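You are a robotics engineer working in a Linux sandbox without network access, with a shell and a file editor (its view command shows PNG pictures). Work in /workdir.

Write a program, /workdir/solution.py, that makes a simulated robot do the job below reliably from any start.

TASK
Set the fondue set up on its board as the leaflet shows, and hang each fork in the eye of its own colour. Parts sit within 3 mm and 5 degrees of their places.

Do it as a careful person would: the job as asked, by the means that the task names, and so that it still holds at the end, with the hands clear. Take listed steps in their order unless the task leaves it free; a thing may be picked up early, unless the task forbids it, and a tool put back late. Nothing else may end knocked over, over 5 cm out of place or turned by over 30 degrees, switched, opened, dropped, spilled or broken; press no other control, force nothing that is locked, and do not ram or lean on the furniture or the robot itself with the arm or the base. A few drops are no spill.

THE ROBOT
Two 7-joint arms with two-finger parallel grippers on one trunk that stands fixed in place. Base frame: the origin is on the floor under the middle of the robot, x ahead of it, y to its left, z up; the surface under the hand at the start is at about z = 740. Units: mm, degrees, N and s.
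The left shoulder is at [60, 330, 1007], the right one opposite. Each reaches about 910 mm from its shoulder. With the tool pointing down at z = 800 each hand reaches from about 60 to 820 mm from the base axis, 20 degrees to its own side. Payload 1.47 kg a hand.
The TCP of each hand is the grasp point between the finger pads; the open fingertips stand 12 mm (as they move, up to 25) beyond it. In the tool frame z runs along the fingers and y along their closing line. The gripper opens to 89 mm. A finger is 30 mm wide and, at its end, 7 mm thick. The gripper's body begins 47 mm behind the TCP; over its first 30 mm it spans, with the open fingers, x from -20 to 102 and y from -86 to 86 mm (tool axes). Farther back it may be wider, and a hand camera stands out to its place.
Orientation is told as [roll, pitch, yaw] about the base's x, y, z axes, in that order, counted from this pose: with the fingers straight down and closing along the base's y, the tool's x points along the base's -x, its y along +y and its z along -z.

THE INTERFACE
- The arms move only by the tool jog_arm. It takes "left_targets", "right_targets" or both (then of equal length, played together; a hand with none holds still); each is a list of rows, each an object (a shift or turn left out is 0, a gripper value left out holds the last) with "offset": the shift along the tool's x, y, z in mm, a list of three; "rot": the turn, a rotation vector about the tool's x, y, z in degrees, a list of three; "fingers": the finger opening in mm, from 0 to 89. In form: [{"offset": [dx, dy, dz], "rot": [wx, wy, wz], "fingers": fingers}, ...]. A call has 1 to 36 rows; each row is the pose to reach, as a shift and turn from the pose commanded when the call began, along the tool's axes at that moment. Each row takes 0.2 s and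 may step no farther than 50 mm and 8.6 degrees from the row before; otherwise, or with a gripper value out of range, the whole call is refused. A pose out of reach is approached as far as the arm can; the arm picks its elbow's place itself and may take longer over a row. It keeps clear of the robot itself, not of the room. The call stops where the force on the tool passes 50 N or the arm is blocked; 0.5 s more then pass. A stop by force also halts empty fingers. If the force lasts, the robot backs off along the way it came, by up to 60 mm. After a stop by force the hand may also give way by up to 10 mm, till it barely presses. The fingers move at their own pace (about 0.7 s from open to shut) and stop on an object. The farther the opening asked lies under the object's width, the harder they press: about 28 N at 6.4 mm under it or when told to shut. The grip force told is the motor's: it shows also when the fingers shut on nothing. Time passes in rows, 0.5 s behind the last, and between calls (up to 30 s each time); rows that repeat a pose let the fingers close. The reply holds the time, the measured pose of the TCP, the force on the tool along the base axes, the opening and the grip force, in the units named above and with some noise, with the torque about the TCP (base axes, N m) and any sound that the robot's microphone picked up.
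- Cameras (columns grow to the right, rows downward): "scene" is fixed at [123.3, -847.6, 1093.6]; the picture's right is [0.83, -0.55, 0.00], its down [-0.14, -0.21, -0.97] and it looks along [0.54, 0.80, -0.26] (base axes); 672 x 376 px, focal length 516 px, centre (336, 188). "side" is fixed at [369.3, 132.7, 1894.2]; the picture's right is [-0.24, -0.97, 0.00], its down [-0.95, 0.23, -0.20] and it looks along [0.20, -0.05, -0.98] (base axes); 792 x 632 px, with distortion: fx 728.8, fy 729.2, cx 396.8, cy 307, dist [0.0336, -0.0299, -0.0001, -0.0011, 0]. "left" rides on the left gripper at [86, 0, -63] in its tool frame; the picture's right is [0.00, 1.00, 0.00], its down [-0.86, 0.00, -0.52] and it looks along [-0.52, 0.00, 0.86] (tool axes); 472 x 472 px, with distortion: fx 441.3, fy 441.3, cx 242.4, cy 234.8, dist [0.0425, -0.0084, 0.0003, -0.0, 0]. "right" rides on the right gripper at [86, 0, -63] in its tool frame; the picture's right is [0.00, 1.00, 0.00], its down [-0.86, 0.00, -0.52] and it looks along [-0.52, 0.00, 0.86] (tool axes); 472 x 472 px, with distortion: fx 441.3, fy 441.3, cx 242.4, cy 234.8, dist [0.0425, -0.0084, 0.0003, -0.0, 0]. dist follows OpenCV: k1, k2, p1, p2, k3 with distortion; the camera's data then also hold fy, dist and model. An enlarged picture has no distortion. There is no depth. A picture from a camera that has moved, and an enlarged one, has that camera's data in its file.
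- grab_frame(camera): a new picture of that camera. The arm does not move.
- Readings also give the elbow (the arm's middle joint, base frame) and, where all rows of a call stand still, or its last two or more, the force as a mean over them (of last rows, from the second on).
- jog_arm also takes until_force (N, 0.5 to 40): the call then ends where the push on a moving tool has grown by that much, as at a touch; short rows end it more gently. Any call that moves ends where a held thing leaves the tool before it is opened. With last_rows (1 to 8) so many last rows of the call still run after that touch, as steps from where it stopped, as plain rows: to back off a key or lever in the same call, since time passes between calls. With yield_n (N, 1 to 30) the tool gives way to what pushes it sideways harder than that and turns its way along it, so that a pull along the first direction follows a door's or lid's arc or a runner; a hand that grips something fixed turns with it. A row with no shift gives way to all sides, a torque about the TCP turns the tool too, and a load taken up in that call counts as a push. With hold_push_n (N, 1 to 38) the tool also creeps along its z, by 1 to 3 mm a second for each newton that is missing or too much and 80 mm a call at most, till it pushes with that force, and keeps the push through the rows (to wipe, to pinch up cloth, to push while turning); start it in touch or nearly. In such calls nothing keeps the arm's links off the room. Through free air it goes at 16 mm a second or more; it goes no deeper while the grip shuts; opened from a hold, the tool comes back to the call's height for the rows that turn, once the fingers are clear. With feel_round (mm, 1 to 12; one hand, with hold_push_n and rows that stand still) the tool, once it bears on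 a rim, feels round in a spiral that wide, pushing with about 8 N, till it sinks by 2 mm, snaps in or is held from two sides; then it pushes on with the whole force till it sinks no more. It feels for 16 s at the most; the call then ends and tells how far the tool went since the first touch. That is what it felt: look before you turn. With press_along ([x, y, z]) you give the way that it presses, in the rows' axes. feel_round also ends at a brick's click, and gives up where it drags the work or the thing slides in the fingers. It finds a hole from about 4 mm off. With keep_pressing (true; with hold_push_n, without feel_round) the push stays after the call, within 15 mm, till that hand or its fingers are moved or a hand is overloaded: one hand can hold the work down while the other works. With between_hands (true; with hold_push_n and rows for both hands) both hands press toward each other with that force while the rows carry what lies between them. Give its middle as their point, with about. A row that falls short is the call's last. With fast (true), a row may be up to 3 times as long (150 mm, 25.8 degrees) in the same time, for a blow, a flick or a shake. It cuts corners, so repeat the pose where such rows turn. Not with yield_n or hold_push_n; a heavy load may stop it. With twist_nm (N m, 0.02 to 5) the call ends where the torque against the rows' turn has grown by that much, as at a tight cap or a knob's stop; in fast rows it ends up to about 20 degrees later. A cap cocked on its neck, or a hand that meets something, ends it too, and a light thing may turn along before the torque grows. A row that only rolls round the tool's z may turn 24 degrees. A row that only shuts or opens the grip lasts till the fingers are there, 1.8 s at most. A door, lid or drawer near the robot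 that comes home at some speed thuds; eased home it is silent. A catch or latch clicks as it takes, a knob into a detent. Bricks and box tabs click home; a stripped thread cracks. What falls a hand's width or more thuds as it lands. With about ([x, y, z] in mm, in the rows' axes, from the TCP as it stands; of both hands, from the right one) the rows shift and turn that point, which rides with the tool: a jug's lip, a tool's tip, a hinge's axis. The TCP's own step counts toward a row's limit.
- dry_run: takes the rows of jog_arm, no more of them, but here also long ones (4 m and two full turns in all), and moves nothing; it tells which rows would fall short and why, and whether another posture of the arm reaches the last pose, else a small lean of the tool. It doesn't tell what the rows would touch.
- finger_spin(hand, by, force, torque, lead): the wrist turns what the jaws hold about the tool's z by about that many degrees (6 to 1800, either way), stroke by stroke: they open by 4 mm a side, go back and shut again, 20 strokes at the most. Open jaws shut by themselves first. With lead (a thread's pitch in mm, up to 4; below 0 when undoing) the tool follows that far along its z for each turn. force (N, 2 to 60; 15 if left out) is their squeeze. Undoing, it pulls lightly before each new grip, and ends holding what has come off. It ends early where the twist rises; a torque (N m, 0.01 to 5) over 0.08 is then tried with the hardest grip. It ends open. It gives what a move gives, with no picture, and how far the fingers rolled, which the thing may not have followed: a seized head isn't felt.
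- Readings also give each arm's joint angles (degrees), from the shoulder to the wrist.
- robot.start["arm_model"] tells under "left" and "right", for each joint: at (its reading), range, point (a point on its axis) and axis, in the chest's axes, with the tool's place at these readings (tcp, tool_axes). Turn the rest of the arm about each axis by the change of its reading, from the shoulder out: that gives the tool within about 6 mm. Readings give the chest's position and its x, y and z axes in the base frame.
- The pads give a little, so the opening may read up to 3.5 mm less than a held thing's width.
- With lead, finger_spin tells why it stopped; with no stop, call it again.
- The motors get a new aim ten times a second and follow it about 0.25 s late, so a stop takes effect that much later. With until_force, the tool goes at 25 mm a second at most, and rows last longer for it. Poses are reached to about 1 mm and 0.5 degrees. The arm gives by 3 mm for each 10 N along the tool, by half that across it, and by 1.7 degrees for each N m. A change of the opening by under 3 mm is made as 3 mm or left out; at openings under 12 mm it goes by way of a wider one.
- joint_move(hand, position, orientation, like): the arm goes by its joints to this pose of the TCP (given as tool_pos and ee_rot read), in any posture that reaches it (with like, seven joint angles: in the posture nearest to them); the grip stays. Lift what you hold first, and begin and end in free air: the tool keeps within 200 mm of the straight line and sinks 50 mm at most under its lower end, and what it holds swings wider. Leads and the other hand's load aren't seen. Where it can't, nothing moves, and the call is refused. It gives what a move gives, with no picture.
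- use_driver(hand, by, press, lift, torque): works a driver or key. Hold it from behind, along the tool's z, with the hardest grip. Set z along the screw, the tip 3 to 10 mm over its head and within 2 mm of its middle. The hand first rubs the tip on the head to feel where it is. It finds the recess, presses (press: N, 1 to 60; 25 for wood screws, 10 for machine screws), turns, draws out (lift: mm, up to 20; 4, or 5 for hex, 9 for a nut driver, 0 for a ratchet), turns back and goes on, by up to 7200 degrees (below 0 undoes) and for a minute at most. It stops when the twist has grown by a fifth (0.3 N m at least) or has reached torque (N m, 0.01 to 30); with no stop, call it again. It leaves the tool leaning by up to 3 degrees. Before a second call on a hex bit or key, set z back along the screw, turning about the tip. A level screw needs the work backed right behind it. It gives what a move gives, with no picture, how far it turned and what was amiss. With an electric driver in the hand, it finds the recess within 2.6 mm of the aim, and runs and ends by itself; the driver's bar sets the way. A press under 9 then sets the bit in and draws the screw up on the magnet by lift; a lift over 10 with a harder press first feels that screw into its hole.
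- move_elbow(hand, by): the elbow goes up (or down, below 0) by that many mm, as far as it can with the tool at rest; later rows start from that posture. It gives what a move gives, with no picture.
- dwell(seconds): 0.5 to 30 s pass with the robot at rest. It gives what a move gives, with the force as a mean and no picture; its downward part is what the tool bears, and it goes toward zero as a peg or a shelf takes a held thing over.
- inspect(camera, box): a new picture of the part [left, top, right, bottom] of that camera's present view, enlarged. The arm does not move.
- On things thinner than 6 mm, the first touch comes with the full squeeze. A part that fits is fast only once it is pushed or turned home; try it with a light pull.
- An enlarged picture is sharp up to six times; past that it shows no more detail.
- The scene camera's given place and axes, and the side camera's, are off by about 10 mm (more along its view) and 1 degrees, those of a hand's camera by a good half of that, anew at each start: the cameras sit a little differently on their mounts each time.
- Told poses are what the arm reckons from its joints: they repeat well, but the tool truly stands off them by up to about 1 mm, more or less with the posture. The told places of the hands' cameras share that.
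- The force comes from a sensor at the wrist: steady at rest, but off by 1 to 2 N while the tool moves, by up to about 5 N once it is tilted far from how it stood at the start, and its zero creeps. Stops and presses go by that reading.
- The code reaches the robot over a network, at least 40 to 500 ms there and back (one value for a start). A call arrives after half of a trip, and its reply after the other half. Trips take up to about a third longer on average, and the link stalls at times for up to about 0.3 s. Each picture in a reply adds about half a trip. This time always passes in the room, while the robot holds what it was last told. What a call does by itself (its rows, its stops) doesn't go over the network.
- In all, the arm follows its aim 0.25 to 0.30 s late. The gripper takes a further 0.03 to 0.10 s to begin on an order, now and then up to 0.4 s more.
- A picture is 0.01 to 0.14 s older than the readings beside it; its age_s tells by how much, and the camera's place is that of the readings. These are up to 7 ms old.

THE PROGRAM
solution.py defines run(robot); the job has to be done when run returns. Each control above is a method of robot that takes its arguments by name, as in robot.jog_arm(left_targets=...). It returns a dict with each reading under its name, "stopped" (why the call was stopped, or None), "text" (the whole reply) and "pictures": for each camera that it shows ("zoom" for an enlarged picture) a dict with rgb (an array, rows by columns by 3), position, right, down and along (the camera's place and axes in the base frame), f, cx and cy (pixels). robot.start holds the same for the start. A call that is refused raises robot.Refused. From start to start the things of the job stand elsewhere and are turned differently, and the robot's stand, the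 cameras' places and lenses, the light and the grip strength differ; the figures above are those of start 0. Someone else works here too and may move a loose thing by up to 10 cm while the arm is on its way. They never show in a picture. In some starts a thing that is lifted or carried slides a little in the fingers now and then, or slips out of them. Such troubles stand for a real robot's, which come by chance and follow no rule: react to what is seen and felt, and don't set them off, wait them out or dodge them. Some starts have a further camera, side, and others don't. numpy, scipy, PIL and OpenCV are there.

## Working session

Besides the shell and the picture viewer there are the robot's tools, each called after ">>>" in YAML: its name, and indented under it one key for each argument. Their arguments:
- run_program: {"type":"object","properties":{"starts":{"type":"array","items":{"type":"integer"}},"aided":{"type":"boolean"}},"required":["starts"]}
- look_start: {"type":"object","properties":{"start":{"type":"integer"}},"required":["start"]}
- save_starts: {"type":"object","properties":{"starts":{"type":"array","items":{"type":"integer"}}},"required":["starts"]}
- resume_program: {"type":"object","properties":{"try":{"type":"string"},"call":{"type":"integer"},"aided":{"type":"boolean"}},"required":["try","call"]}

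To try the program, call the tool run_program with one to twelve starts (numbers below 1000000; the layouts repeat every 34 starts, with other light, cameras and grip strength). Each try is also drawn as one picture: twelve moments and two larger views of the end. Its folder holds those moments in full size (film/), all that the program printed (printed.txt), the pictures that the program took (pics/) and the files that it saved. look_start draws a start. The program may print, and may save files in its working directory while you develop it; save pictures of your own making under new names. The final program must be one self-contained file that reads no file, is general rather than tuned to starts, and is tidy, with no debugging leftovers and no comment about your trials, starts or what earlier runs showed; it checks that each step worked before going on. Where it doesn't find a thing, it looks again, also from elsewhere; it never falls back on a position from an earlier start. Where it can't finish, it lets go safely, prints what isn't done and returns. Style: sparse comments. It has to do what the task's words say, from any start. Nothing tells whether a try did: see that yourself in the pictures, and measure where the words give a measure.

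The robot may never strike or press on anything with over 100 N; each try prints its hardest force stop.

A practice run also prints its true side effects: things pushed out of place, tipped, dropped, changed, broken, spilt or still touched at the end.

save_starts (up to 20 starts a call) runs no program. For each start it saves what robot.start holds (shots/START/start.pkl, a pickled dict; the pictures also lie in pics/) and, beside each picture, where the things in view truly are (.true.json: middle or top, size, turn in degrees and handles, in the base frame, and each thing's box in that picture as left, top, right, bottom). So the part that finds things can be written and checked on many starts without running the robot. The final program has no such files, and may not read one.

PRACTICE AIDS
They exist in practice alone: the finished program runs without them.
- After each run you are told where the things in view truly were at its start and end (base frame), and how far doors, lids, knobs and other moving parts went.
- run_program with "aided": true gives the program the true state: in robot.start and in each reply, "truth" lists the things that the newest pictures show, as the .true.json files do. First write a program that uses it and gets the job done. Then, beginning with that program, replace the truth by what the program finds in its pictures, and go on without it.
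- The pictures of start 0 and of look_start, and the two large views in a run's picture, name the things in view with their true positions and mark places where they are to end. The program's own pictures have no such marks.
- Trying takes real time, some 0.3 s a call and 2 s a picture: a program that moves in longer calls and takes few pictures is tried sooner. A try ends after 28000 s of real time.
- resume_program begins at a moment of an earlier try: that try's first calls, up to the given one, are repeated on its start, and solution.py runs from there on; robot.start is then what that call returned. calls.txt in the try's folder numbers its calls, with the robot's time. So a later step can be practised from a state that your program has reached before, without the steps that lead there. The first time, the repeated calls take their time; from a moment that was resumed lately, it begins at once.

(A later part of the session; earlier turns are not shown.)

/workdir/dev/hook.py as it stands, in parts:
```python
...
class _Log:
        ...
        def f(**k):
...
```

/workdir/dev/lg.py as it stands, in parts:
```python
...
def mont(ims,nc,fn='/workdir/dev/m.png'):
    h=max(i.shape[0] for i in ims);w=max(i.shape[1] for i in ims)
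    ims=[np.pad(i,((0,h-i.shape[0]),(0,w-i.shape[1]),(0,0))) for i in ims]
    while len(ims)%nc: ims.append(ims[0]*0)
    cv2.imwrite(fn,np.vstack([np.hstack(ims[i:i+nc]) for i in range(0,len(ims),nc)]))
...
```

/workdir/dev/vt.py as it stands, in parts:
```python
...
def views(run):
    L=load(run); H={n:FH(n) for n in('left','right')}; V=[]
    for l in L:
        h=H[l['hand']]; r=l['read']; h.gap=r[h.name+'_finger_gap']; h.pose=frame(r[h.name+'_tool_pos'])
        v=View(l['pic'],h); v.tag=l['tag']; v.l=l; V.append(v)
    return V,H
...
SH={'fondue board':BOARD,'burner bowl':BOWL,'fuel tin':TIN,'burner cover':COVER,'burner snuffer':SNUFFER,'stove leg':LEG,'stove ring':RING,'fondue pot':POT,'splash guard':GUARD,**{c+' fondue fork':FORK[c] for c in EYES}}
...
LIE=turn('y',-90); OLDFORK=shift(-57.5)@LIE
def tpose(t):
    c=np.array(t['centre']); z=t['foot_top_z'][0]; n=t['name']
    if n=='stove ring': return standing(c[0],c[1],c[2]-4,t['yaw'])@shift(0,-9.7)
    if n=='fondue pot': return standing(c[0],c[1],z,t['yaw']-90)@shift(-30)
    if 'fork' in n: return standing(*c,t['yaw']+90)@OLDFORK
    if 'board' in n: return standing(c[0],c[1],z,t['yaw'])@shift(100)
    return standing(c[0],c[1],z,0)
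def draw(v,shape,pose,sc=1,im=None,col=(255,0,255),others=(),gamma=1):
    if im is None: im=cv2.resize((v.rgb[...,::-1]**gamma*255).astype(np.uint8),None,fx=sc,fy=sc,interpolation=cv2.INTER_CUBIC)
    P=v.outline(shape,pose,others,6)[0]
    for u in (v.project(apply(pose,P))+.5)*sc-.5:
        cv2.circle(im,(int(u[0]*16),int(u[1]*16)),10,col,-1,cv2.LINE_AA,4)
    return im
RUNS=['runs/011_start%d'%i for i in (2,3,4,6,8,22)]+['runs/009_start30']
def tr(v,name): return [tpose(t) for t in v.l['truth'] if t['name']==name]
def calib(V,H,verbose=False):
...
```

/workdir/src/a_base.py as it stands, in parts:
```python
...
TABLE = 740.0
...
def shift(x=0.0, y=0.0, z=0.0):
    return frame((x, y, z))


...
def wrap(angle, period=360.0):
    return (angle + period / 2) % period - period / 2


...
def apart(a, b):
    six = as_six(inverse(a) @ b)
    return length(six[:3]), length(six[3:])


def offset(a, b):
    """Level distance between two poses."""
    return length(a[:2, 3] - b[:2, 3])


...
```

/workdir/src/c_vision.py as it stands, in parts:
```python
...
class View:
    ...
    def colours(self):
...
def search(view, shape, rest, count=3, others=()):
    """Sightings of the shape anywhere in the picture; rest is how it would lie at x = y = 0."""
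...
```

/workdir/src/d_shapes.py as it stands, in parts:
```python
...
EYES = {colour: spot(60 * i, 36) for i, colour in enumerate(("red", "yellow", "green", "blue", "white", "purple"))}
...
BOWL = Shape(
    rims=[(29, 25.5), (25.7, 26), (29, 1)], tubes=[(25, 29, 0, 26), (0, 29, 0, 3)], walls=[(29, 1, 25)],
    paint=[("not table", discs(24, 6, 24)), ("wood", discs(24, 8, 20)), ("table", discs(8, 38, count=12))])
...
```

View /workdir/dev/m1.png

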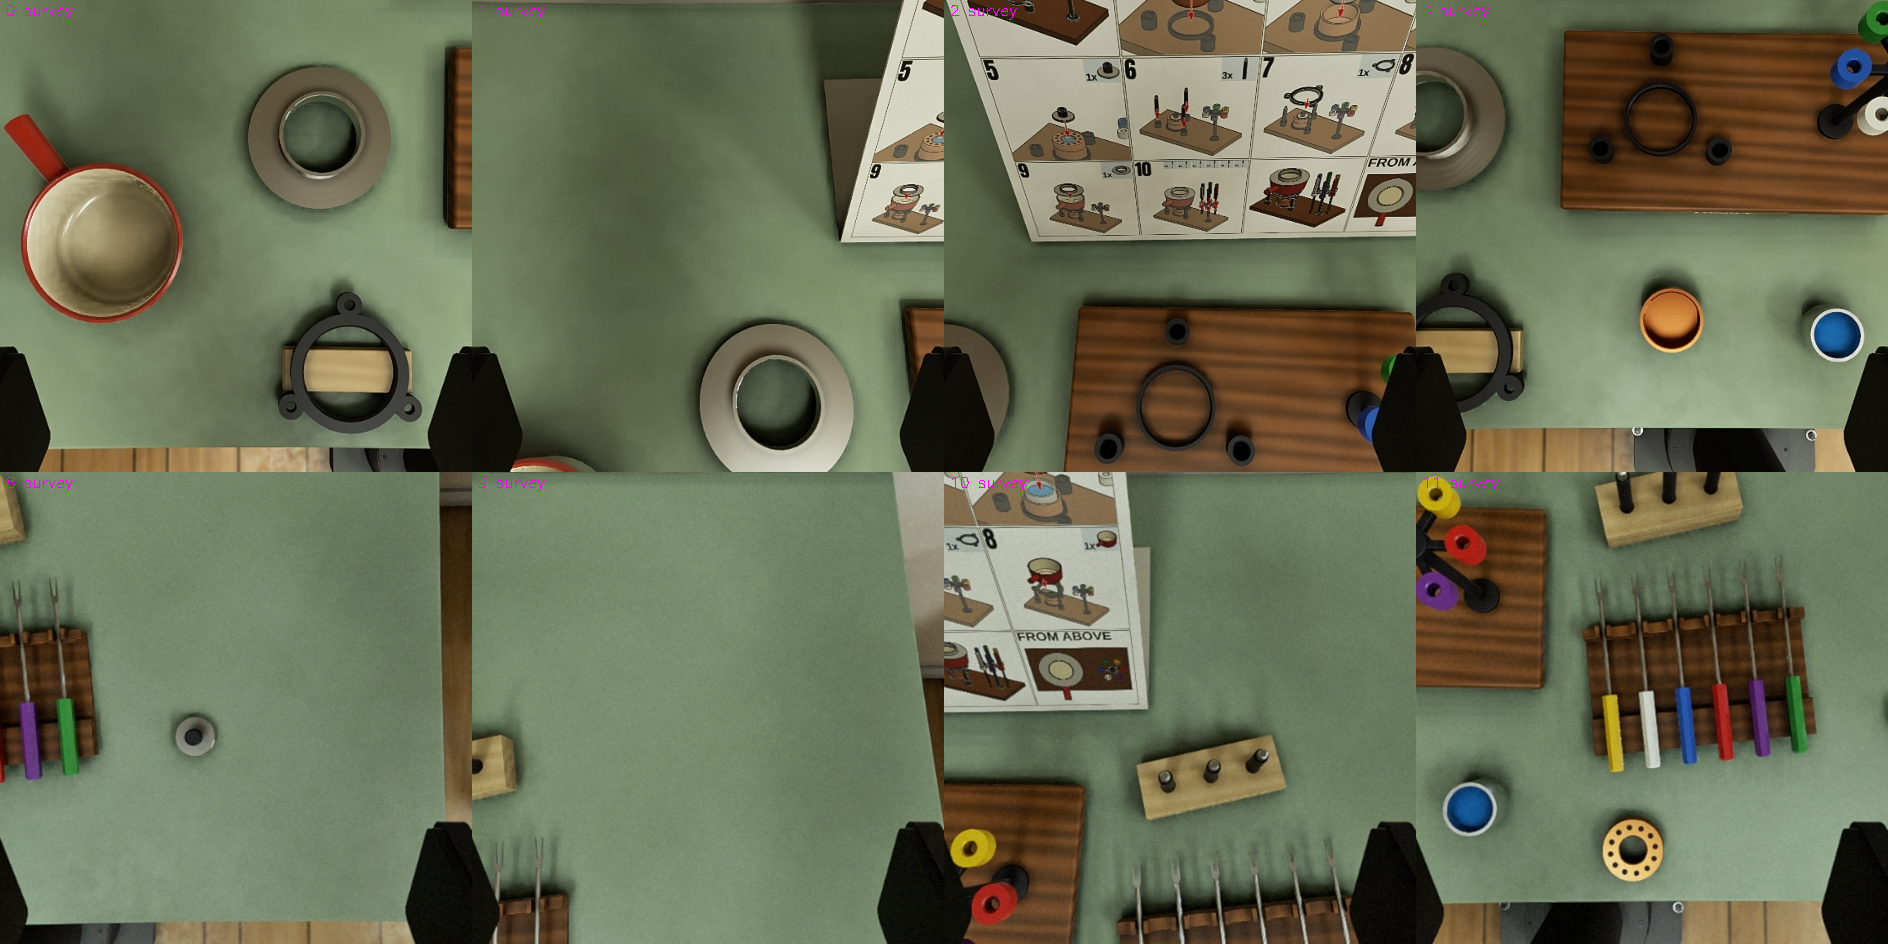

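View /workdir/dev/m.png

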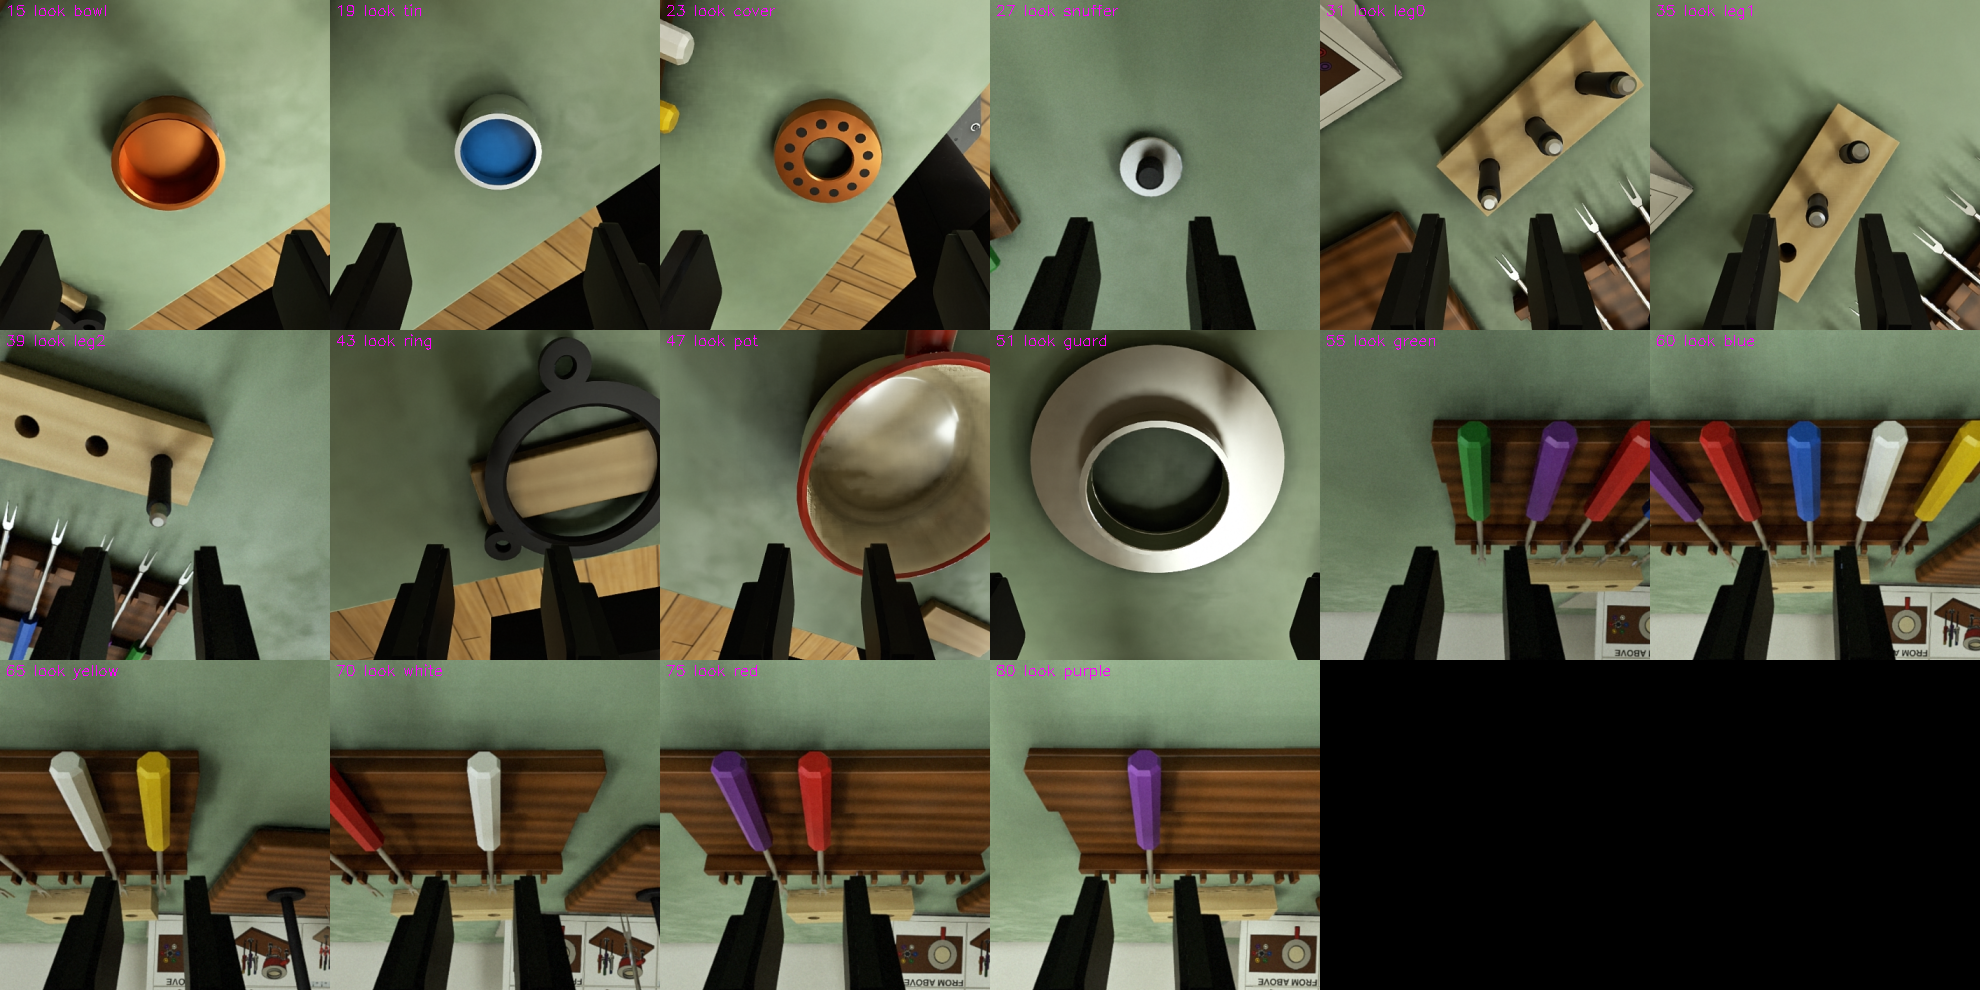

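```bash
cd /workdir && cat > dev/v3.py <<'EOF'
from vt import *
REST={'fondue board':shift(z=TABLE),'burner bowl':shift(z=TABLE),'fuel tin':shift(z=TABLE),'burner cover':shift(z=TABLE),'burner snuffer':shift(z=TABLE),'stove leg':shift(z=TABLE+5),'stove ring':shift(z=TABLE+12),'fondue pot':shift(z=TABLE),'splash guard':shift(z=TABLE),**{c+' fondue fork':shift(z=TABLE+21)@LIE for c in EYES}}
names=[n for n in REST if len(sys.argv)<2 or any(a in n for a in sys.argv[1].split(','))]
for r in RUNS:
    V,H=views(r); calib(V,H); S=[v for v in V if v.tag=='survey']; print(r)
    truth={}
    for v in S:
        for t in v.l['truth']:
            T=tpose(t) if t['name'] in REST else None
            if T is not None and not any(offset(T,U)<3 for U in truth.setdefault(t['name'],[])): truth[t['name']].append(T)
    for n in names:
        t0=time.time(); F=[(i,s) for i,v in enumerate(S) for s in search(v,SH[n],REST[n],4 if 'leg' in n else 2)]; F.sort(key=lambda f:-f[1].quality)
        out=[]
        for i,s in F[:7 if 'leg' in n else 4]:
            d=min([offset(s.pose,T) for T in truth.get(n,[])]+[999]); a=0
            if truth.get(n) and SH[n].reach: a=wrap(apart(s.pose,truth[n][0])[1],SH[n].period)
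            out.append('%s v%d q%.2f e%.2f p%.2f s%.1f d%.1f a%.0f'%('OK' if d<12 and abs(a)<10 else '--',i,s.quality,s.edges,s.paint,s.share,d,a))
        print('  %-12s %.1fs '%(n[:12],time.time()-t0),' | '.join(out))
EOF
cd dev && sed -i "s#'runs/011#'/workdir/runs/011#; s#'runs/009#'/workdir/runs/009#" vt.py && OMP_NUM_THREADS=1 python v3.py
```

```text
/workdir/runs/011_start2
  fondue board 2.7s  OK v6 q0.87 e0.82 p0.93 s0.9 d1.4 a0
  burner bowl  1.2s  OK v7 q0.87 e0.86 p0.87 s1.0 d1.0 a0 | -- v6 q0.74 e0.83 p0.64 s0.7 d145.5 a0 | -- v7 q0.70 e0.74 p0.66 s1.0 d140.2 a0 | -- v6 q0.70 e0.73 p0.67 s1.0 d283.9 a0
  fuel tin     1.1s  OK v3 q0.90 e0.81 p1.00 s1.0 d2.0 a0 | OK v7 q0.89 e0.78 p1.00 s1.0 d0.9 a0 | -- v7 q0.61 e0.70 p0.53 s1.0 d113.7 a0 | -- v3 q0.57 e0.63 p0.51 s0.6 d105.2 a0
  burner cover 1.1s  OK v7 q0.97 e0.93 p1.00 s1.0 d0.4 a0 | OK v6 q0.91 e0.95 p0.88 s0.7 d0.4 a0 | -- v7 q0.71 e0.75 p0.67 s1.0 d142.2 a0 | -- v3 q0.59 e0.53 p0.66 s1.0 d138.4 a0
  burner snuff 0.6s  OK v5 q0.84 e0.67 p1.00 s1.0 d1.7 a0 | OK v4 q0.83 e0.68 p0.99 s1.0 d1.9 a0 | -- v2 q0.59 e0.51 p0.67 s0.8 d444.6 a0 | -- v2 q0.56 e0.42 p0.69 s1.0 d509.2 a0
  stove leg    0.6s  OK v5 q0.70 e0.63 p0.77 s1.0 d1.0 a0 | OK v5 q0.69 e0.54 p0.84 s1.0 d5.2 a0 | OK v6 q0.69 e0.48 p0.89 s1.0 d1.6 a0 | OK v5 q0.67 e0.50 p0.84 s1.0 d2.0 a0 | OK v6 q0.65 e0.43 p0.88 s1.0 d1.7 a0 | -- v7 q0.55 e0.28 p0.82 s1.0 d216.6 a0 | -- v4 q0.54 e0.30 p0.79 s1.0 d210.3 a0
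  stove ring   1.9s  OK v3 q0.81 e0.68 p0.95 s1.0 d2.4 a-0 | -- v3 q0.52 e0.37 p0.67 s1.0 d2.4 a57 | -- v2 q0.51 e0.36 p0.74 s0.5 d13.0 a2 | -- v0 q0.48 e0.34 p0.70 s0.5 d13.7 a6
  fondue pot   0.4s  OK v1 q0.86 e0.93 p0.78 s1.0 d0.5 a0 | -- v1 q0.64 e0.80 p0.48 s1.0 d1.2 a168
  splash guard 0.9s  OK v2 q0.87 e0.80 p0.94 s1.0 d2.2 a0 | OK v3 q0.72 e0.81 p0.80 s0.5 d3.1 a0 | OK v2 q0.65 e0.40 p0.91 s1.0 d9.4 a0 | OK v1 q0.63 e0.86 p0.64 s0.4 d2.9 a0
  red fondue f 1.2s  OK v4 q0.87 e0.74 p1.00 s1.0 d0.8 a0 | -- v4 q0.76 e0.51 p1.00 s1.0 d0.5 a176 | -- v1 q0.60 e0.33 p0.88 s1.0 d941.4 a80 | -- v1 q0.59 e0.20 p0.98 s1.0 d942.3 a99
  yellow fondu 1.7s  OK v7 q0.89 e0.77 p1.00 s1.0 d0.7 a0 | -- v7 q0.82 e0.64 p1.00 s1.0 d1.0 a179 | OK v4 q0.75 e0.76 p0.74 s1.0 d0.9 a0 | -- v6 q0.67 e0.52 p0.82 s0.9 d397.4 a89
  green fondue 0.6s  OK v4 q0.85 e0.70 p1.00 s1.0 d0.7 a0 | -- v4 q0.71 e0.43 p1.00 s1.0 d1.4 a173 | -- v6 q0.61 e0.38 p0.83 s1.0 d459.6 a92 | -- v6 q0.52 e0.35 p0.69 s1.0 d437.9 a79
  blue fondue  1.0s  OK v4 q0.90 e0.80 p1.00 s1.0 d0.7 a0 | OK v7 q0.87 e0.80 p0.94 s0.7 d0.4 a1 | -- v4 q0.76 e0.53 p1.00 s1.0 d0.8 a179 | -- v7 q0.74 e0.59 p0.89 s0.7 d13.9 a1
  white fondue 1.5s  OK v4 q0.79 e0.74 p0.85 s1.0 d0.8 a0 | -- v4 q0.67 e0.50 p0.85 s1.0 d1.2 a178 | OK v7 q0.66 e0.73 p0.59 s1.0 d0.5 a1 | -- v6 q0.62 e0.52 p0.73 s0.7 d515.0 a8
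  purple fondu 0.6s  -- v4 q0.89 e0.78 p1.00 s1.0 d999.0 a0 | -- v4 q0.75 e0.50 p1.00 s1.0 d999.0 a0 | -- v6 q0.43 e0.06 p0.81 s1.0 d999.0 a0 | -- v6 q0.41 e0.13 p0.68 s1.0 d999.0 a0
/workdir/runs/011_start3
  fondue board 2.8s  OK v6 q0.89 e0.85 p0.93 s0.8 d0.2 a0
  burner bowl  1.2s  OK v7 q0.92 e0.86 p0.98 s1.0 d1.0 a0 | OK v3 q0.90 e0.81 p1.00 s0.7 d2.2 a0 | -- v3 q0.72 e0.77 p0.67 s1.0 d104.9 a0 | -- v6 q0.71 e0.72 p0.69 s0.9 d173.9 a0
  fuel tin     1.1s  OK v7 q0.99 e0.97 p1.00 s1.0 d0.5 a0 | -- v3 q0.62 e0.60 p0.63 s0.8 d151.7 a0 | -- v7 q0.59 e0.58 p0.61 s1.0 d144.3 a0 | -- v5 q0.53 e0.49 p0.56 s1.0 d471.8 a0
  burner cover 1.2s  OK v3 q0.97 e0.94 p1.00 s1.0 d1.9 a0 | OK v7 q0.86 e0.85 p0.88 s0.7 d0.5 a0 | -- v7 q0.75 e0.74 p0.75 s1.0 d96.0 a0 | -- v3 q0.69 e0.64 p0.75 s0.8 d102.6 a0
  burner snuff 0.7s  OK v5 q0.86 e0.77 p0.95 s1.0 d0.7 a0 | -- v6 q0.56 e0.38 p0.75 s1.0 d340.1 a0 | -- v5 q0.56 e0.35 p0.77 s1.0 d271.6 a0 | -- v7 q0.56 e0.28 p0.83 s0.6 d443.4 a0
  stove leg    0.6s  OK v5 q0.72 e0.61 p0.83 s1.0 d0.6 a0 | OK v5 q0.72 e0.61 p0.82 s1.0 d0.8 a0 | OK v6 q0.68 e0.50 p0.86 s1.0 d0.2 a0 | OK v6 q0.65 e0.44 p0.85 s1.0 d2.0 a0 | -- v6 q0.56 e0.21 p0.91 s1.0 d285.0 a0 | -- v4 q0.54 e0.33 p0.76 s1.0 d182.3 a0 | -- v5 q0.53 e0.30 p0.76 s1.0 d174.0 a0
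  stove ring   2.0s  OK v3 q0.81 e0.66 p0.95 s1.0 d1.7 a0 | -- v3 q0.53 e0.39 p0.67 s1.0 d1.7 a59 | -- v6 q0.47 e0.30 p0.63 s0.6 d264.4 a-13 | -- v7 q0.45 e0.30 p0.64 s0.6 d294.3 a-20
  fondue pot   0.6s  OK v1 q0.84 e0.90 p0.78 s1.0 d2.7 a1 | OK v0 q0.67 e0.90 p0.43 s0.9 d1.3 a1 | -- v1 q0.66 e0.87 p0.45 s0.9 d1.9 a170 | -- v0 q0.61 e0.80 p0.43 s1.0 d1.5 a45
  splash guard 1.0s  OK v2 q0.86 e0.76 p0.97 s1.0 d2.2 a0 | OK v1 q0.82 e0.82 p0.81 s0.6 d2.7 a0 | OK v2 q0.63 e0.39 p0.88 s1.0 d9.2 a0 | -- v1 q0.56 e0.36 p0.76 s0.8 d15.5 a0
  red fondue f 1.3s  OK v4 q0.90 e0.79 p1.00 s1.0 d0.3 a0 | OK v7 q0.88 e0.77 p1.00 s1.0 d0.5 a0 | -- v7 q0.77 e0.53 p1.00 s1.0 d0.3 a180 | -- v4 q0.74 e0.49 p1.00 s1.0 d0.0 a180
  yellow fondu 1.8s  OK v6 q0.87 e0.80 p0.94 s0.7 d1.3 a1 | OK v7 q0.85 e0.70 p1.00 s1.0 d0.6 a0 | OK v4 q0.78 e0.82 p0.74 s1.0 d0.6 a0 | -- v6 q0.74 e0.59 p0.89 s0.8 d14.7 a1
  green fondue 0.7s  OK v4 q0.86 e0.72 p1.00 s1.0 d0.3 a0 | -- v4 q0.72 e0.44 p1.00 s1.0 d1.0 a180 | -- v6 q0.57 e0.47 p0.68 s1.0 d392.0 a101 | -- v5 q0.48 e0.41 p0.56 s0.6 d27.7 a0
  blue fondue  0.7s  OK v4 q0.90 e0.80 p1.00 s1.0 d0.3 a0 | OK v7 q0.88 e0.77 p1.00 s1.0 d0.2 a0 | -- v7 q0.76 e0.52 p1.00 s1.0 d0.4 a179 | -- v4 q0.75 e0.50 p1.00 s1.0 d0.3 a180
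  white fondue 1.5s  OK v4 q0.76 e0.74 p0.77 s1.0 d0.5 a0 | OK v7 q0.65 e0.69 p0.61 s1.0 d0.3 a0 | -- v4 q0.64 e0.52 p0.77 s0.9 d0.4 a180 | -- v5 q0.62 e0.55 p0.69 s0.8 d15.1 a0
  purple fondu 0.7s  -- v4 q0.88 e0.76 p1.00 s1.0 d999.0 a0 | -- v7 q0.75 e0.80 p0.94 s0.5 d999.0 a0 | -- v4 q0.73 e0.46 p1.00 s1.0 d999.0 a0 | -- v7 q0.70 e0.45 p0.94 s0.7 d999.0 a0
/workdir/runs/011_start4
  fondue board 2.4s  OK v7 q0.41 e0.76 p0.43 s0.3 d2.2 a1
  burner bowl  1.2s  OK v3 q0.93 e0.87 p0.99 s1.0 d0.6 a0 | -- v7 q0.73 e0.79 p0.68 s1.0 d296.0 a0 | -- v5 q0.69 e0.43 p0.95 s0.7 d469.8 a0 | -- v2 q0.67 e0.67 p0.67 s1.0 d186.1 a0
  fuel tin     1.1s  OK v3 q0.88 e0.76 p1.00 s0.7 d0.3 a0 | OK v7 q0.76 e0.74 p0.78 s0.7 d1.1 a0 | -- v3 q0.64 e0.72 p0.56 s1.0 d147.9 a0 | -- v4 q0.51 e0.53 p0.49 s1.0 d418.9 a0
  burner cover 1.1s  OK v7 q0.97 e0.95 p1.00 s1.0 d0.6 a0 | -- v3 q0.76 e0.78 p0.75 s1.0 d297.1 a0 | -- v2 q0.56 e0.41 p0.70 s0.9 d442.7 a0 | -- v5 q0.55 e0.39 p0.70 s0.8 d349.2 a0
  burner snuff 0.7s  OK v4 q0.83 e0.74 p0.92 s1.0 d1.3 a0 | -- v4 q0.54 e0.27 p0.83 s0.6 d325.2 a0 | -- v7 q0.54 e0.22 p0.86 s0.9 d350.9 a0 | -- v2 q0.53 e0.24 p0.82 s1.0 d671.3 a0
  stove leg    0.6s  OK v6 q0.74 e0.58 p0.90 s1.0 d1.0 a0 | OK v6 q0.74 e0.56 p0.91 s1.0 d2.2 a0 | OK v6 q0.73 e0.52 p0.95 s1.0 d2.2 a0 | OK v7 q0.70 e0.53 p0.88 s0.9 d6.5 a0 | -- v7 q0.59 e0.41 p0.77 s1.0 d133.5 a0 | -- v7 q0.58 e0.32 p0.84 s1.0 d317.0 a0 | -- v2 q0.51 e0.17 p0.85 s1.0 d414.6 a0
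  stove ring   1.7s  OK v0 q0.76 e0.79 p0.73 s1.0 d1.1 a0 | OK v3 q0.67 e0.64 p0.75 s0.6 d1.8 a1 | -- v0 q0.46 e0.27 p0.65 s1.0 d11.1 a52 | -- v2 q0.42 e0.15 p0.70 s0.7 d277.1 a-13
  fondue pot   0.4s  OK v0 q0.87 e0.93 p0.82 s1.0 d2.0 a0 | -- v0 q0.69 e0.89 p0.49 s0.9 d1.8 a52
  splash guard 0.9s  OK v0 q0.84 e0.83 p0.85 s1.0 d0.1 a0 | OK v1 q0.79 e0.84 p0.75 s0.9 d0.8 a0 | OK v3 q0.75 e0.82 p0.77 s0.5 d1.2 a0 | -- v3 q0.57 e0.37 p0.78 s0.6 d13.3 a0
  red fondue f 1.0s  OK v7 q0.88 e0.76 p1.00 s1.0 d1.9 a0 | -- v7 q0.75 e0.51 p1.00 s1.0 d2.6 a180 | -- v0 q0.59 e0.27 p0.92 s0.8 d891.8 a117 | -- v0 q0.58 e0.26 p0.91 s0.7 d874.8 a30
  yellow fondu 1.4s  OK v7 q0.88 e0.75 p1.00 s1.0 d0.8 a0 | -- v7 q0.73 e0.47 p1.00 s1.0 d1.7 a179 | -- v3 q0.56 e0.41 p0.72 s0.7 d218.3 a77 | -- v6 q0.49 e0.26 p0.72 s1.0 d265.9 a97
  green fondue 0.6s  OK v7 q0.86 e0.73 p1.00 s1.0 d1.8 a0 | OK v4 q0.86 e0.72 p1.00 s1.0 d0.8 a0 | -- v7 q0.75 e0.50 p1.00 s1.0 d2.6 a180 | -- v4 q0.73 e0.46 p1.00 s1.0 d0.4 a180
  blue fondue  0.5s  OK v7 q0.87 e0.74 p1.00 s1.0 d1.4 a0 | -- v7 q0.75 e0.50 p1.00 s1.0 d2.3 a180 | -- v3 q0.54 e0.30 p0.78 s1.0 d243.3 a82 | -- v3 q0.54 e0.29 p0.78 s0.8 d244.8 a73
  white fondue 1.5s  OK v7 q0.73 e0.73 p0.73 s1.0 d1.0 a0 | -- v7 q0.63 e0.54 p0.73 s1.0 d2.4 a180 | -- v6 q0.59 e0.51 p0.68 s0.8 d361.2 a99 | -- v2 q0.58 e0.48 p0.69 s0.8 d492.9 a81
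  purple fondu 0.6s  -- v4 q0.89 e0.77 p1.00 s1.0 d999.0 a0 | -- v7 q0.87 e0.75 p1.00 s1.0 d999.0 a0 | -- v7 q0.75 e0.50 p1.00 s1.0 d999.0 a0 | -- v4 q0.75 e0.50 p1.00 s1.0 d999.0 a0
/workdir/runs/011_start6
  fondue board 3.4s  OK v2 q0.64 e0.77 p0.51 s0.8 d1.0 a0 | OK v6 q0.61 e0.82 p0.74 s0.4 d0.7 a0
  burner bowl  1.3s  OK v3 q0.91 e0.85 p0.98 s1.0 d2.0 a0 | OK v7 q0.88 e0.83 p0.93 s1.0 d1.6 a0 | OK v2 q0.71 e0.62 p0.90 s0.5 d5.3 a0 | -- v3 q0.67 e0.75 p0.60 s1.0 d112.7 a0
  fuel tin     1.2s  OK v3 q0.93 e0.85 p1.00 s1.0 d1.7 a0 | -- v2 q0.64 e0.52 p0.76 s0.7 d17.4 a0 | -- v2 q0.59 e0.58 p0.61 s0.7 d82.7 a0 | -- v3 q0.56 e0.57 p0.55 s1.0 d76.8 a0
  burner cover 1.3s  OK v7 q0.95 e0.94 p0.96 s1.0 d0.6 a0 | OK v3 q0.95 e0.94 p0.96 s1.0 d0.9 a0 | -- v3 q0.72 e0.69 p0.75 s1.0 d123.4 a0 | -- v7 q0.69 e0.70 p0.68 s1.0 d120.6 a0
  burner snuff 0.7s  OK v6 q0.86 e0.75 p0.96 s1.0 d1.4 a0 | OK v5 q0.84 e0.68 p0.99 s1.0 d2.0 a0 | -- v2 q0.61 e0.48 p0.74 s1.0 d313.2 a0 | -- v3 q0.59 e0.53 p0.65 s0.6 d361.3 a0
  stove leg    0.7s  OK v6 q0.70 e0.47 p0.93 s1.0 d0.4 a0 | OK v6 q0.70 e0.49 p0.90 s1.0 d1.0 a0 | OK v6 q0.63 e0.34 p0.92 s1.0 d1.0 a0 | -- v7 q0.62 e0.40 p0.83 s1.0 d174.6 a0 | -- v3 q0.59 e0.24 p0.95 s1.0 d354.9 a0 | -- v7 q0.55 e0.28 p0.83 s1.0 d160.4 a0 | -- v4 q0.53 e0.28 p0.77 s1.0 d203.2 a0
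  stove ring   2.0s  OK v0 q0.83 e0.74 p0.93 s1.0 d1.3 a0 | OK v3 q0.76 e0.60 p0.93 s0.9 d1.0 a1 | -- v0 q0.56 e0.44 p0.68 s1.0 d1.2 a56 | -- v3 q0.54 e0.41 p0.67 s0.8 d0.6 a57
  fondue pot   0.3s  
  splash guard 1.1s  OK v1 q0.83 e0.75 p0.92 s1.0 d1.1 a0 | OK v2 q0.74 e0.76 p0.83 s0.5 d1.3 a0 | OK v0 q0.59 e0.72 p0.73 s0.4 d1.7 a0 | -- v3 q0.57 e0.36 p0.77 s0.9 d246.9 a0
  red fondue f 1.1s  OK v7 q0.89 e0.78 p1.00 s1.0 d0.9 a1 | OK v4 q0.87 e0.75 p1.00 s1.0 d0.6 a0 | -- v4 q0.78 e0.56 p1.00 s0.8 d0.5 a180 | -- v7 q0.73 e0.46 p1.00 s1.0 d0.9 a175
  yellow fondu 1.8s  OK v7 q0.76 e0.75 p0.77 s1.0 d1.4 a0 | -- v3 q0.69 e0.53 p0.85 s1.0 d266.7 a81 | -- v3 q0.66 e0.44 p0.88 s1.0 d295.8 a91 | -- v7 q0.66 e0.52 p0.80 s1.0 d106.2 a81
  green fondue 0.9s  OK v7 q0.88 e0.75 p1.00 s1.0 d1.7 a1 | OK v4 q0.87 e0.73 p1.00 s1.0 d0.4 a0 | -- v7 q0.74 e0.48 p1.00 s1.0 d1.8 a180 | -- v4 q0.72 e0.44 p1.00 s1.0 d0.5 a180
  blue fondue  0.9s  OK v7 q0.88 e0.76 p1.00 s1.0 d1.0 a0 | -- v7 q0.74 e0.48 p1.00 s1.0 d1.0 a180 | -- v6 q0.55 e0.39 p0.70 s0.7 d30.0 a4 | -- v2 q0.49 e0.24 p0.75 s1.0 d298.0 a66
  white fondue 1.6s  OK v7 q0.66 e0.74 p0.59 s1.0 d0.8 a0 | -- v1 q0.59 e0.53 p0.65 s1.0 d658.6 a161 | -- v1 q0.58 e0.53 p0.63 s1.0 d670.7 a161 | -- v2 q0.56 e0.47 p0.66 s0.6 d403.4 a29
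  purple fondu 0.6s  -- v4 q0.89 e0.78 p1.00 s1.0 d999.0 a0 | -- v7 q0.88 e0.76 p1.00 s1.0 d999.0 a0 | -- v4 q0.80 e0.59 p1.00 s0.8 d999.0 a0 | -- v7 q0.75 e0.50 p1.00 s1.0 d999.0 a0
/workdir/runs/011_start8
  fondue board 2.9s  OK v6 q0.91 e0.86 p0.96 s0.9 d0.2 a0 | OK v7 q0.74 e0.80 p0.67 s0.8 d0.8 a0 | OK v7 q0.44 e0.45 p0.42 s0.8 d9.5 a3
  burner bowl  1.4s  OK v7 q0.93 e0.85 p1.00 s1.0 d0.4 a0 | -- v7 q0.71 e0.76 p0.67 s1.0 d116.2 a0 | -- v3 q0.70 e0.63 p0.77 s0.6 d129.5 a0 | -- v6 q0.67 e0.67 p0.68 s1.0 d218.6 a0
  fuel tin     1.2s  OK v7 q0.92 e0.83 p1.00 s1.0 d0.4 a0 | OK v4 q0.87 e0.81 p0.93 s0.8 d0.2 a0 | -- v7 q0.64 e0.72 p0.56 s1.0 d92.0 a0 | -- v3 q0.59 e0.59 p0.59 s0.7 d221.7 a0
  burner cover 1.3s  OK v7 q0.98 e0.95 p1.00 s1.0 d0.4 a0 | -- v7 q0.73 e0.71 p0.75 s1.0 d117.0 a0 | OK v3 q0.67 e0.76 p0.64 s0.6 d0.3 a0 | -- v4 q0.61 e0.53 p0.69 s0.7 d201.4 a0
  burner snuff 0.7s  OK v5 q0.83 e0.68 p0.99 s1.0 d0.7 a0 | OK v4 q0.83 e0.70 p0.95 s0.8 d1.1 a0 | -- v7 q0.59 e0.52 p0.65 s1.0 d270.3 a0 | -- v3 q0.58 e0.46 p0.70 s0.6 d552.2 a0
  stove leg    0.7s  OK v5 q0.68 e0.60 p0.77 s1.0 d1.2 a0 | OK v5 q0.68 e0.59 p0.77 s1.0 d0.9 a0 | OK v5 q0.66 e0.52 p0.80 s1.0 d0.4 a0 | OK v6 q0.63 e0.38 p0.87 s1.0 d1.3 a0 | -- v4 q0.55 e0.36 p0.74 s1.0 d168.1 a0 | -- v7 q0.53 e0.32 p0.75 s1.0 d127.9 a0 | -- v4 q0.53 e0.30 p0.76 s1.0 d129.2 a0
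  stove ring   2.0s  OK v3 q0.82 e0.69 p0.95 s1.0 d1.2 a-1 | -- v3 q0.55 e0.43 p0.67 s1.0 d1.0 a59 | -- v6 q0.44 e0.25 p0.63 s0.7 d244.5 a4 | -- v7 q0.43 e0.16 p0.71 s0.7 d315.3 a-13
  fondue pot   0.3s  
  splash guard 1.1s  OK v3 q0.86 e0.75 p0.97 s0.8 d2.3 a0 | OK v2 q0.80 e0.74 p0.85 s1.0 d1.5 a0 | -- v0 q0.54 e0.41 p0.68 s0.7 d217.5 a0 | -- v3 q0.52 e0.32 p0.73 s1.0 d190.0 a0
  red fondue f 1.3s  OK v4 q0.86 e0.72 p1.00 s1.0 d0.4 a0 | -- v4 q0.73 e0.46 p1.00 s1.0 d0.6 a180 | -- v1 q0.60 e0.32 p0.88 s1.0 d921.6 a7 | -- v1 q0.56 e0.24 p0.88 s1.0 d921.1 a174
  yellow fondu 1.7s  OK v7 q0.87 e0.79 p0.94 s0.8 d0.3 a1 | -- v7 q0.78 e0.62 p0.94 s0.7 d0.3 a180 | OK v4 q0.62 e0.73 p0.50 s1.0 d1.5 a0 | -- v5 q0.60 e0.34 p0.87 s1.0 d239.0 a96
  green fondue 0.6s  OK v4 q0.86 e0.72 p1.00 s1.0 d0.4 a0 | -- v4 q0.73 e0.46 p1.00 s1.0 d0.7 a180 | -- v6 q0.49 e0.28 p0.69 s1.0 d404.8 a81 | -- v6 q0.43 e0.19 p0.67 s1.0 d389.1 a72
  blue fondue  0.8s  OK v4 q0.87 e0.74 p1.00 s1.0 d0.2 a0 | -- v4 q0.76 e0.52 p1.00 s1.0 d1.2 a179 | -- v7 q0.52 e0.34 p0.69 s1.0 d334.9 a98 | -- v6 q0.51 e0.21 p0.81 s1.0 d319.7 a113
  white fondue 2.0s  OK v4 q0.87 e0.73 p1.00 s1.0 d0.5 a0 | -- v4 q0.74 e0.48 p1.00 s1.0 d1.6 a180 | -- v6 q0.64 e0.48 p0.81 s0.8 d561.4 a177 | -- v5 q0.63 e0.43 p0.84 s1.0 d416.8 a26
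  purple fondu 0.7s  -- v4 q0.86 e0.73 p1.00 s1.0 d999.0 a0 | -- v4 q0.74 e0.47 p1.00 s1.0 d999.0 a0 | -- v7 q0.52 e0.22 p0.83 s0.9 d999.0 a0 | -- v7 q0.47 e0.16 p0.79 s1.0 d999.0 a0
/workdir/runs/011_start22
  fondue board 3.5s  OK v2 q0.90 e0.84 p0.95 s0.9 d0.9 a1
  burner bowl  1.5s  OK v3 q0.95 e0.89 p1.00 s1.0 d1.6 a0 | -- v6 q0.71 e0.75 p0.67 s1.0 d282.3 a0 | -- v3 q0.70 e0.75 p0.66 s1.0 d111.7 a0 | -- v7 q0.69 e0.72 p0.67 s1.0 d124.7 a0
  fuel tin     1.4s  OK v6 q0.93 e0.87 p1.00 s1.0 d3.1 a0 | OK v7 q0.89 e0.79 p1.00 s1.0 d2.8 a0 | -- v6 q0.66 e0.49 p0.84 s1.0 d12.9 a0 | -- v3 q0.63 e0.71 p0.56 s1.0 d199.6 a0
  burner cover 1.4s  OK v3 q0.97 e0.95 p1.00 s1.0 d0.2 a0 | OK v7 q0.97 e0.94 p1.00 s1.0 d3.7 a0 | -- v3 q0.74 e0.74 p0.75 s1.0 d118.4 a0 | -- v6 q0.58 e0.50 p0.66 s1.0 d122.5 a0
  burner snuff 0.8s  OK v5 q0.83 e0.69 p0.97 s1.0 d3.6 a0 | -- v2 q0.64 e0.53 p0.74 s1.0 d586.7 a0 | -- v2 q0.60 e0.58 p0.61 s1.0 d612.9 a0 | -- v6 q0.59 e0.48 p0.70 s1.0 d426.6 a0
  stove leg    0.7s  OK v6 q0.68 e0.51 p0.85 s1.0 d0.8 a0 | OK v6 q0.67 e0.46 p0.88 s1.0 d0.4 a0 | OK v6 q0.65 e0.45 p0.85 s1.0 d2.4 a0 | OK v5 q0.62 e0.52 p0.72 s1.0 d4.2 a0 | -- v4 q0.58 e0.41 p0.75 s1.0 d222.2 a0 | -- v2 q0.53 e0.15 p0.91 s1.0 d187.2 a0 | -- v2 q0.53 e0.20 p0.86 s1.0 d188.3 a0
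  stove ring   2.3s  OK v0 q0.83 e0.75 p0.92 s0.9 d0.3 a-0 | OK v3 q0.79 e0.64 p0.94 s1.0 d2.1 a-0 | -- v0 q0.56 e0.46 p0.65 s0.9 d0.2 a59 | -- v3 q0.53 e0.38 p0.68 s1.0 d1.8 a59
  fondue pot   0.3s  
  splash guard 1.1s  OK v2 q0.86 e0.77 p0.96 s1.0 d3.0 a0 | OK v1 q0.82 e0.77 p0.88 s1.0 d1.3 a0 | -- v3 q0.56 e0.35 p0.78 s1.0 d211.1 a0 | -- v1 q0.54 e0.30 p0.78 s1.0 d209.5 a0
  red fondue f 1.3s  OK v5 q0.90 e0.80 p1.00 s1.0 d4.3 a0 | OK v7 q0.89 e0.78 p1.00 s0.9 d2.1 a1 | -- v5 q0.89 e0.78 p1.00 s0.7 d3.7 a180 | OK v4 q0.88 e0.77 p1.00 s1.0 d2.6 a0
  yellow fondu 2.1s  OK v7 q0.81 e0.74 p0.89 s0.9 d2.3 a1 | -- v3 q0.74 e0.53 p0.95 s1.0 d365.9 a84 | -- v3 q0.74 e0.52 p0.96 s1.0 d381.3 a84 | -- v7 q0.74 e0.58 p0.89 s0.9 d12.3 a1
  green fondue 0.9s  OK v5 q0.90 e0.80 p1.00 s1.0 d4.0 a0 | -- v5 q0.89 e0.78 p1.00 s0.7 d3.3 a180 | OK v4 q0.87 e0.74 p1.00 s1.0 d2.4 a0 | -- v4 q0.74 e0.54 p0.94 s1.0 d14.8 a1
  blue fondue  1.0s  OK v7 q0.90 e0.79 p1.00 s0.9 d2.4 a1 | OK v6 q0.89 e0.79 p1.00 s1.0 d4.1 a1 | -- v6 q0.89 e0.79 p1.00 s0.7 d3.2 a179 | OK v4 q0.89 e0.78 p1.00 s1.0 d2.6 a0
  white fondue 1.7s  OK v4 q0.78 e0.72 p0.84 s1.0 d2.9 a0 | -- v6 q0.78 e0.76 p0.80 s0.7 d3.3 a179 | OK v6 q0.77 e0.75 p0.80 s1.0 d4.1 a1 | OK v7 q0.72 e0.74 p0.69 s0.9 d2.6 a1
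  purple fondu 0.9s  -- v5 q0.91 e0.82 p1.00 s0.7 d999.0 a0 | -- v5 q0.91 e0.81 p1.00 s1.0 d999.0 a0 | -- v7 q0.91 e0.81 p1.00 s0.9 d999.0 a0 | -- v4 q0.89 e0.79 p1.00 s1.0 d999.0 a0
/workdir/runs/009_start30
  fondue board 2.5s  OK v7 q0.86 e0.77 p0.95 s0.8 d0.8 a0
  burner bowl  1.4s  OK v0 q0.92 e0.85 p1.00 s1.0 d0.6 a0 | -- v7 q0.71 e0.76 p0.67 s1.0 d569.3 a0 | -- v3 q0.66 e0.65 p0.67 s1.0 d364.5 a0 | -- v5 q0.62 e0.38 p0.87 s0.9 d757.4 a0
  fuel tin     1.2s  OK v3 q0.91 e0.83 p0.99 s1.0 d0.6 a0 | OK v3 q0.61 e0.41 p0.82 s1.0 d9.1 a0 | -- v0 q0.60 e0.65 p0.56 s1.0 d418.8 a0 | -- v4 q0.51 e0.47 p0.55 s1.0 d528.6 a0
  burner cover 1.3s  OK v7 q0.95 e0.94 p0.95 s1.0 d0.1 a0 | -- v0 q0.74 e0.72 p0.75 s1.0 d572.1 a0 | -- v6 q0.58 e0.33 p0.83 s1.0 d316.7 a0 | -- v3 q0.54 e0.43 p0.66 s1.0 d168.2 a0
  burner snuff 0.7s  OK v4 q0.80 e0.59 p1.00 s1.0 d2.0 a0 | OK v5 q0.76 e0.53 p1.00 s1.0 d2.2 a0 | -- v7 q0.60 e0.45 p0.75 s0.6 d472.4 a0 | -- v6 q0.58 e0.35 p0.89 s0.5 d423.6 a0
  stove leg    0.7s  OK v4 q0.73 e0.62 p0.84 s1.0 d4.6 a0 | OK v5 q0.72 e0.52 p0.91 s1.0 d2.8 a0 | OK v4 q0.71 e0.55 p0.87 s1.0 d2.5 a0 | OK v7 q0.69 e0.47 p0.91 s1.0 d2.2 a0 | OK v7 q0.69 e0.49 p0.88 s1.0 d1.7 a0 | OK v6 q0.66 e0.40 p0.91 s1.0 d1.2 a0 | OK v6 q0.65 e0.44 p0.87 s1.0 d1.3 a0
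  stove ring   1.5s  OK v3 q0.76 e0.62 p0.90 s1.0 d0.9 a0 | OK v0 q0.71 e0.69 p0.75 s0.6 d0.4 a0 | -- v3 q0.51 e0.39 p0.62 s1.0 d1.1 a54 | -- v0 q0.49 e0.48 p0.64 s0.5 d1.0 a60
  fondue pot   0.5s  OK v1 q0.85 e0.91 p0.79 s1.0 d0.7 a0 | -- v1 q0.64 e0.84 p0.45 s1.0 d1.1 a118
  splash guard 1.0s  OK v0 q0.87 e0.78 p0.96 s0.9 d0.4 a0 | OK v3 q0.86 e0.71 p1.00 s1.0 d0.4 a0 | -- v3 q0.55 e0.32 p0.78 s1.0 d178.6 a0 | -- v0 q0.55 e0.34 p0.76 s0.6 d159.5 a0
  red fondue f 1.1s  OK v4 q0.89 e0.79 p1.00 s0.8 d1.3 a0 | OK v7 q0.88 e0.75 p1.00 s1.0 d0.9 a0 | -- v4 q0.81 e0.76 p1.00 s0.5 d0.7 a180 | -- v7 q0.76 e0.52 p1.00 s1.0 d0.9 a180
  yellow fondu 1.6s  OK v7 q0.86 e0.72 p0.99 s1.0 d0.6 a0 | -- v7 q0.74 e0.49 p0.99 s1.0 d1.2 a180 | -- v5 q0.53 e0.28 p0.77 s0.7 d264.5 a101 | -- v1 q0.48 e0.33 p0.66 s0.6 d533.3 a157
  green fondue 0.6s  OK v4 q0.88 e0.77 p1.00 s1.0 d0.3 a0 | -- v4 q0.75 e0.50 p1.00 s1.0 d0.1 a180 | -- v7 q0.60 e0.79 p0.87 s0.3 d0.5 a180 | OK v7 q0.58 e0.73 p0.87 s0.3 d2.4 a0
  blue fondue  0.7s  OK v7 q0.87 e0.74 p1.00 s1.0 d0.2 a0 | OK v4 q0.87 e0.79 p0.94 s0.7 d0.8 a0 | -- v7 q0.75 e0.50 p1.00 s1.0 d0.7 a180 | -- v4 q0.64 e0.73 p0.89 s0.4 d0.4 a180
  white fondue 2.2s  OK v4 q0.80 e0.76 p0.84 s1.0 d0.9 a0 | -- v4 q0.76 e0.69 p0.84 s0.7 d0.9 a180 | OK v7 q0.71 e0.70 p0.72 s1.0 d0.5 a0 | -- v7 q0.59 e0.45 p0.72 s1.0 d1.4 a180
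  purple fondu 0.5s  -- v7 q0.89 e0.78 p1.00 s1.0 d999.0 a0 | -- v4 q0.88 e0.76 p1.00 s1.0 d999.0 a0 | -- v7 q0.82 e0.65 p1.00 s0.8 d999.0 a0 | -- v4 q0.74 e0.49 p1.00 s1.0 d999.0 a0
```

```bash
cd /workdir/dev && cat > v4.py <<'EOF'
from vt import *
ims=[];ims2=[]
for r in RUNS:
    V,H=views(r); calib(V,H); S=[v for v in V if v.tag=='survey']
    for v in S[:2]:
        im=draw(v,BOWL,shift(z=-1000)); T=tr(v,'fondue pot')
        ims.append(im); ims2.append(cv2.cvtColor((v.colours['red']*255).astype(np.uint8),cv2.COLOR_GRAY2BGR))
mont([cv2.resize(i,None,fx=.55,fy=.55,interpolation=cv2.INTER_AREA) for i in ims[:7]+ims2[:7]+ims[7:]+ims2[7:]],7)
EOF
OMP_NUM_THREADS=1 python v4.py
```

```text
(no output)
```

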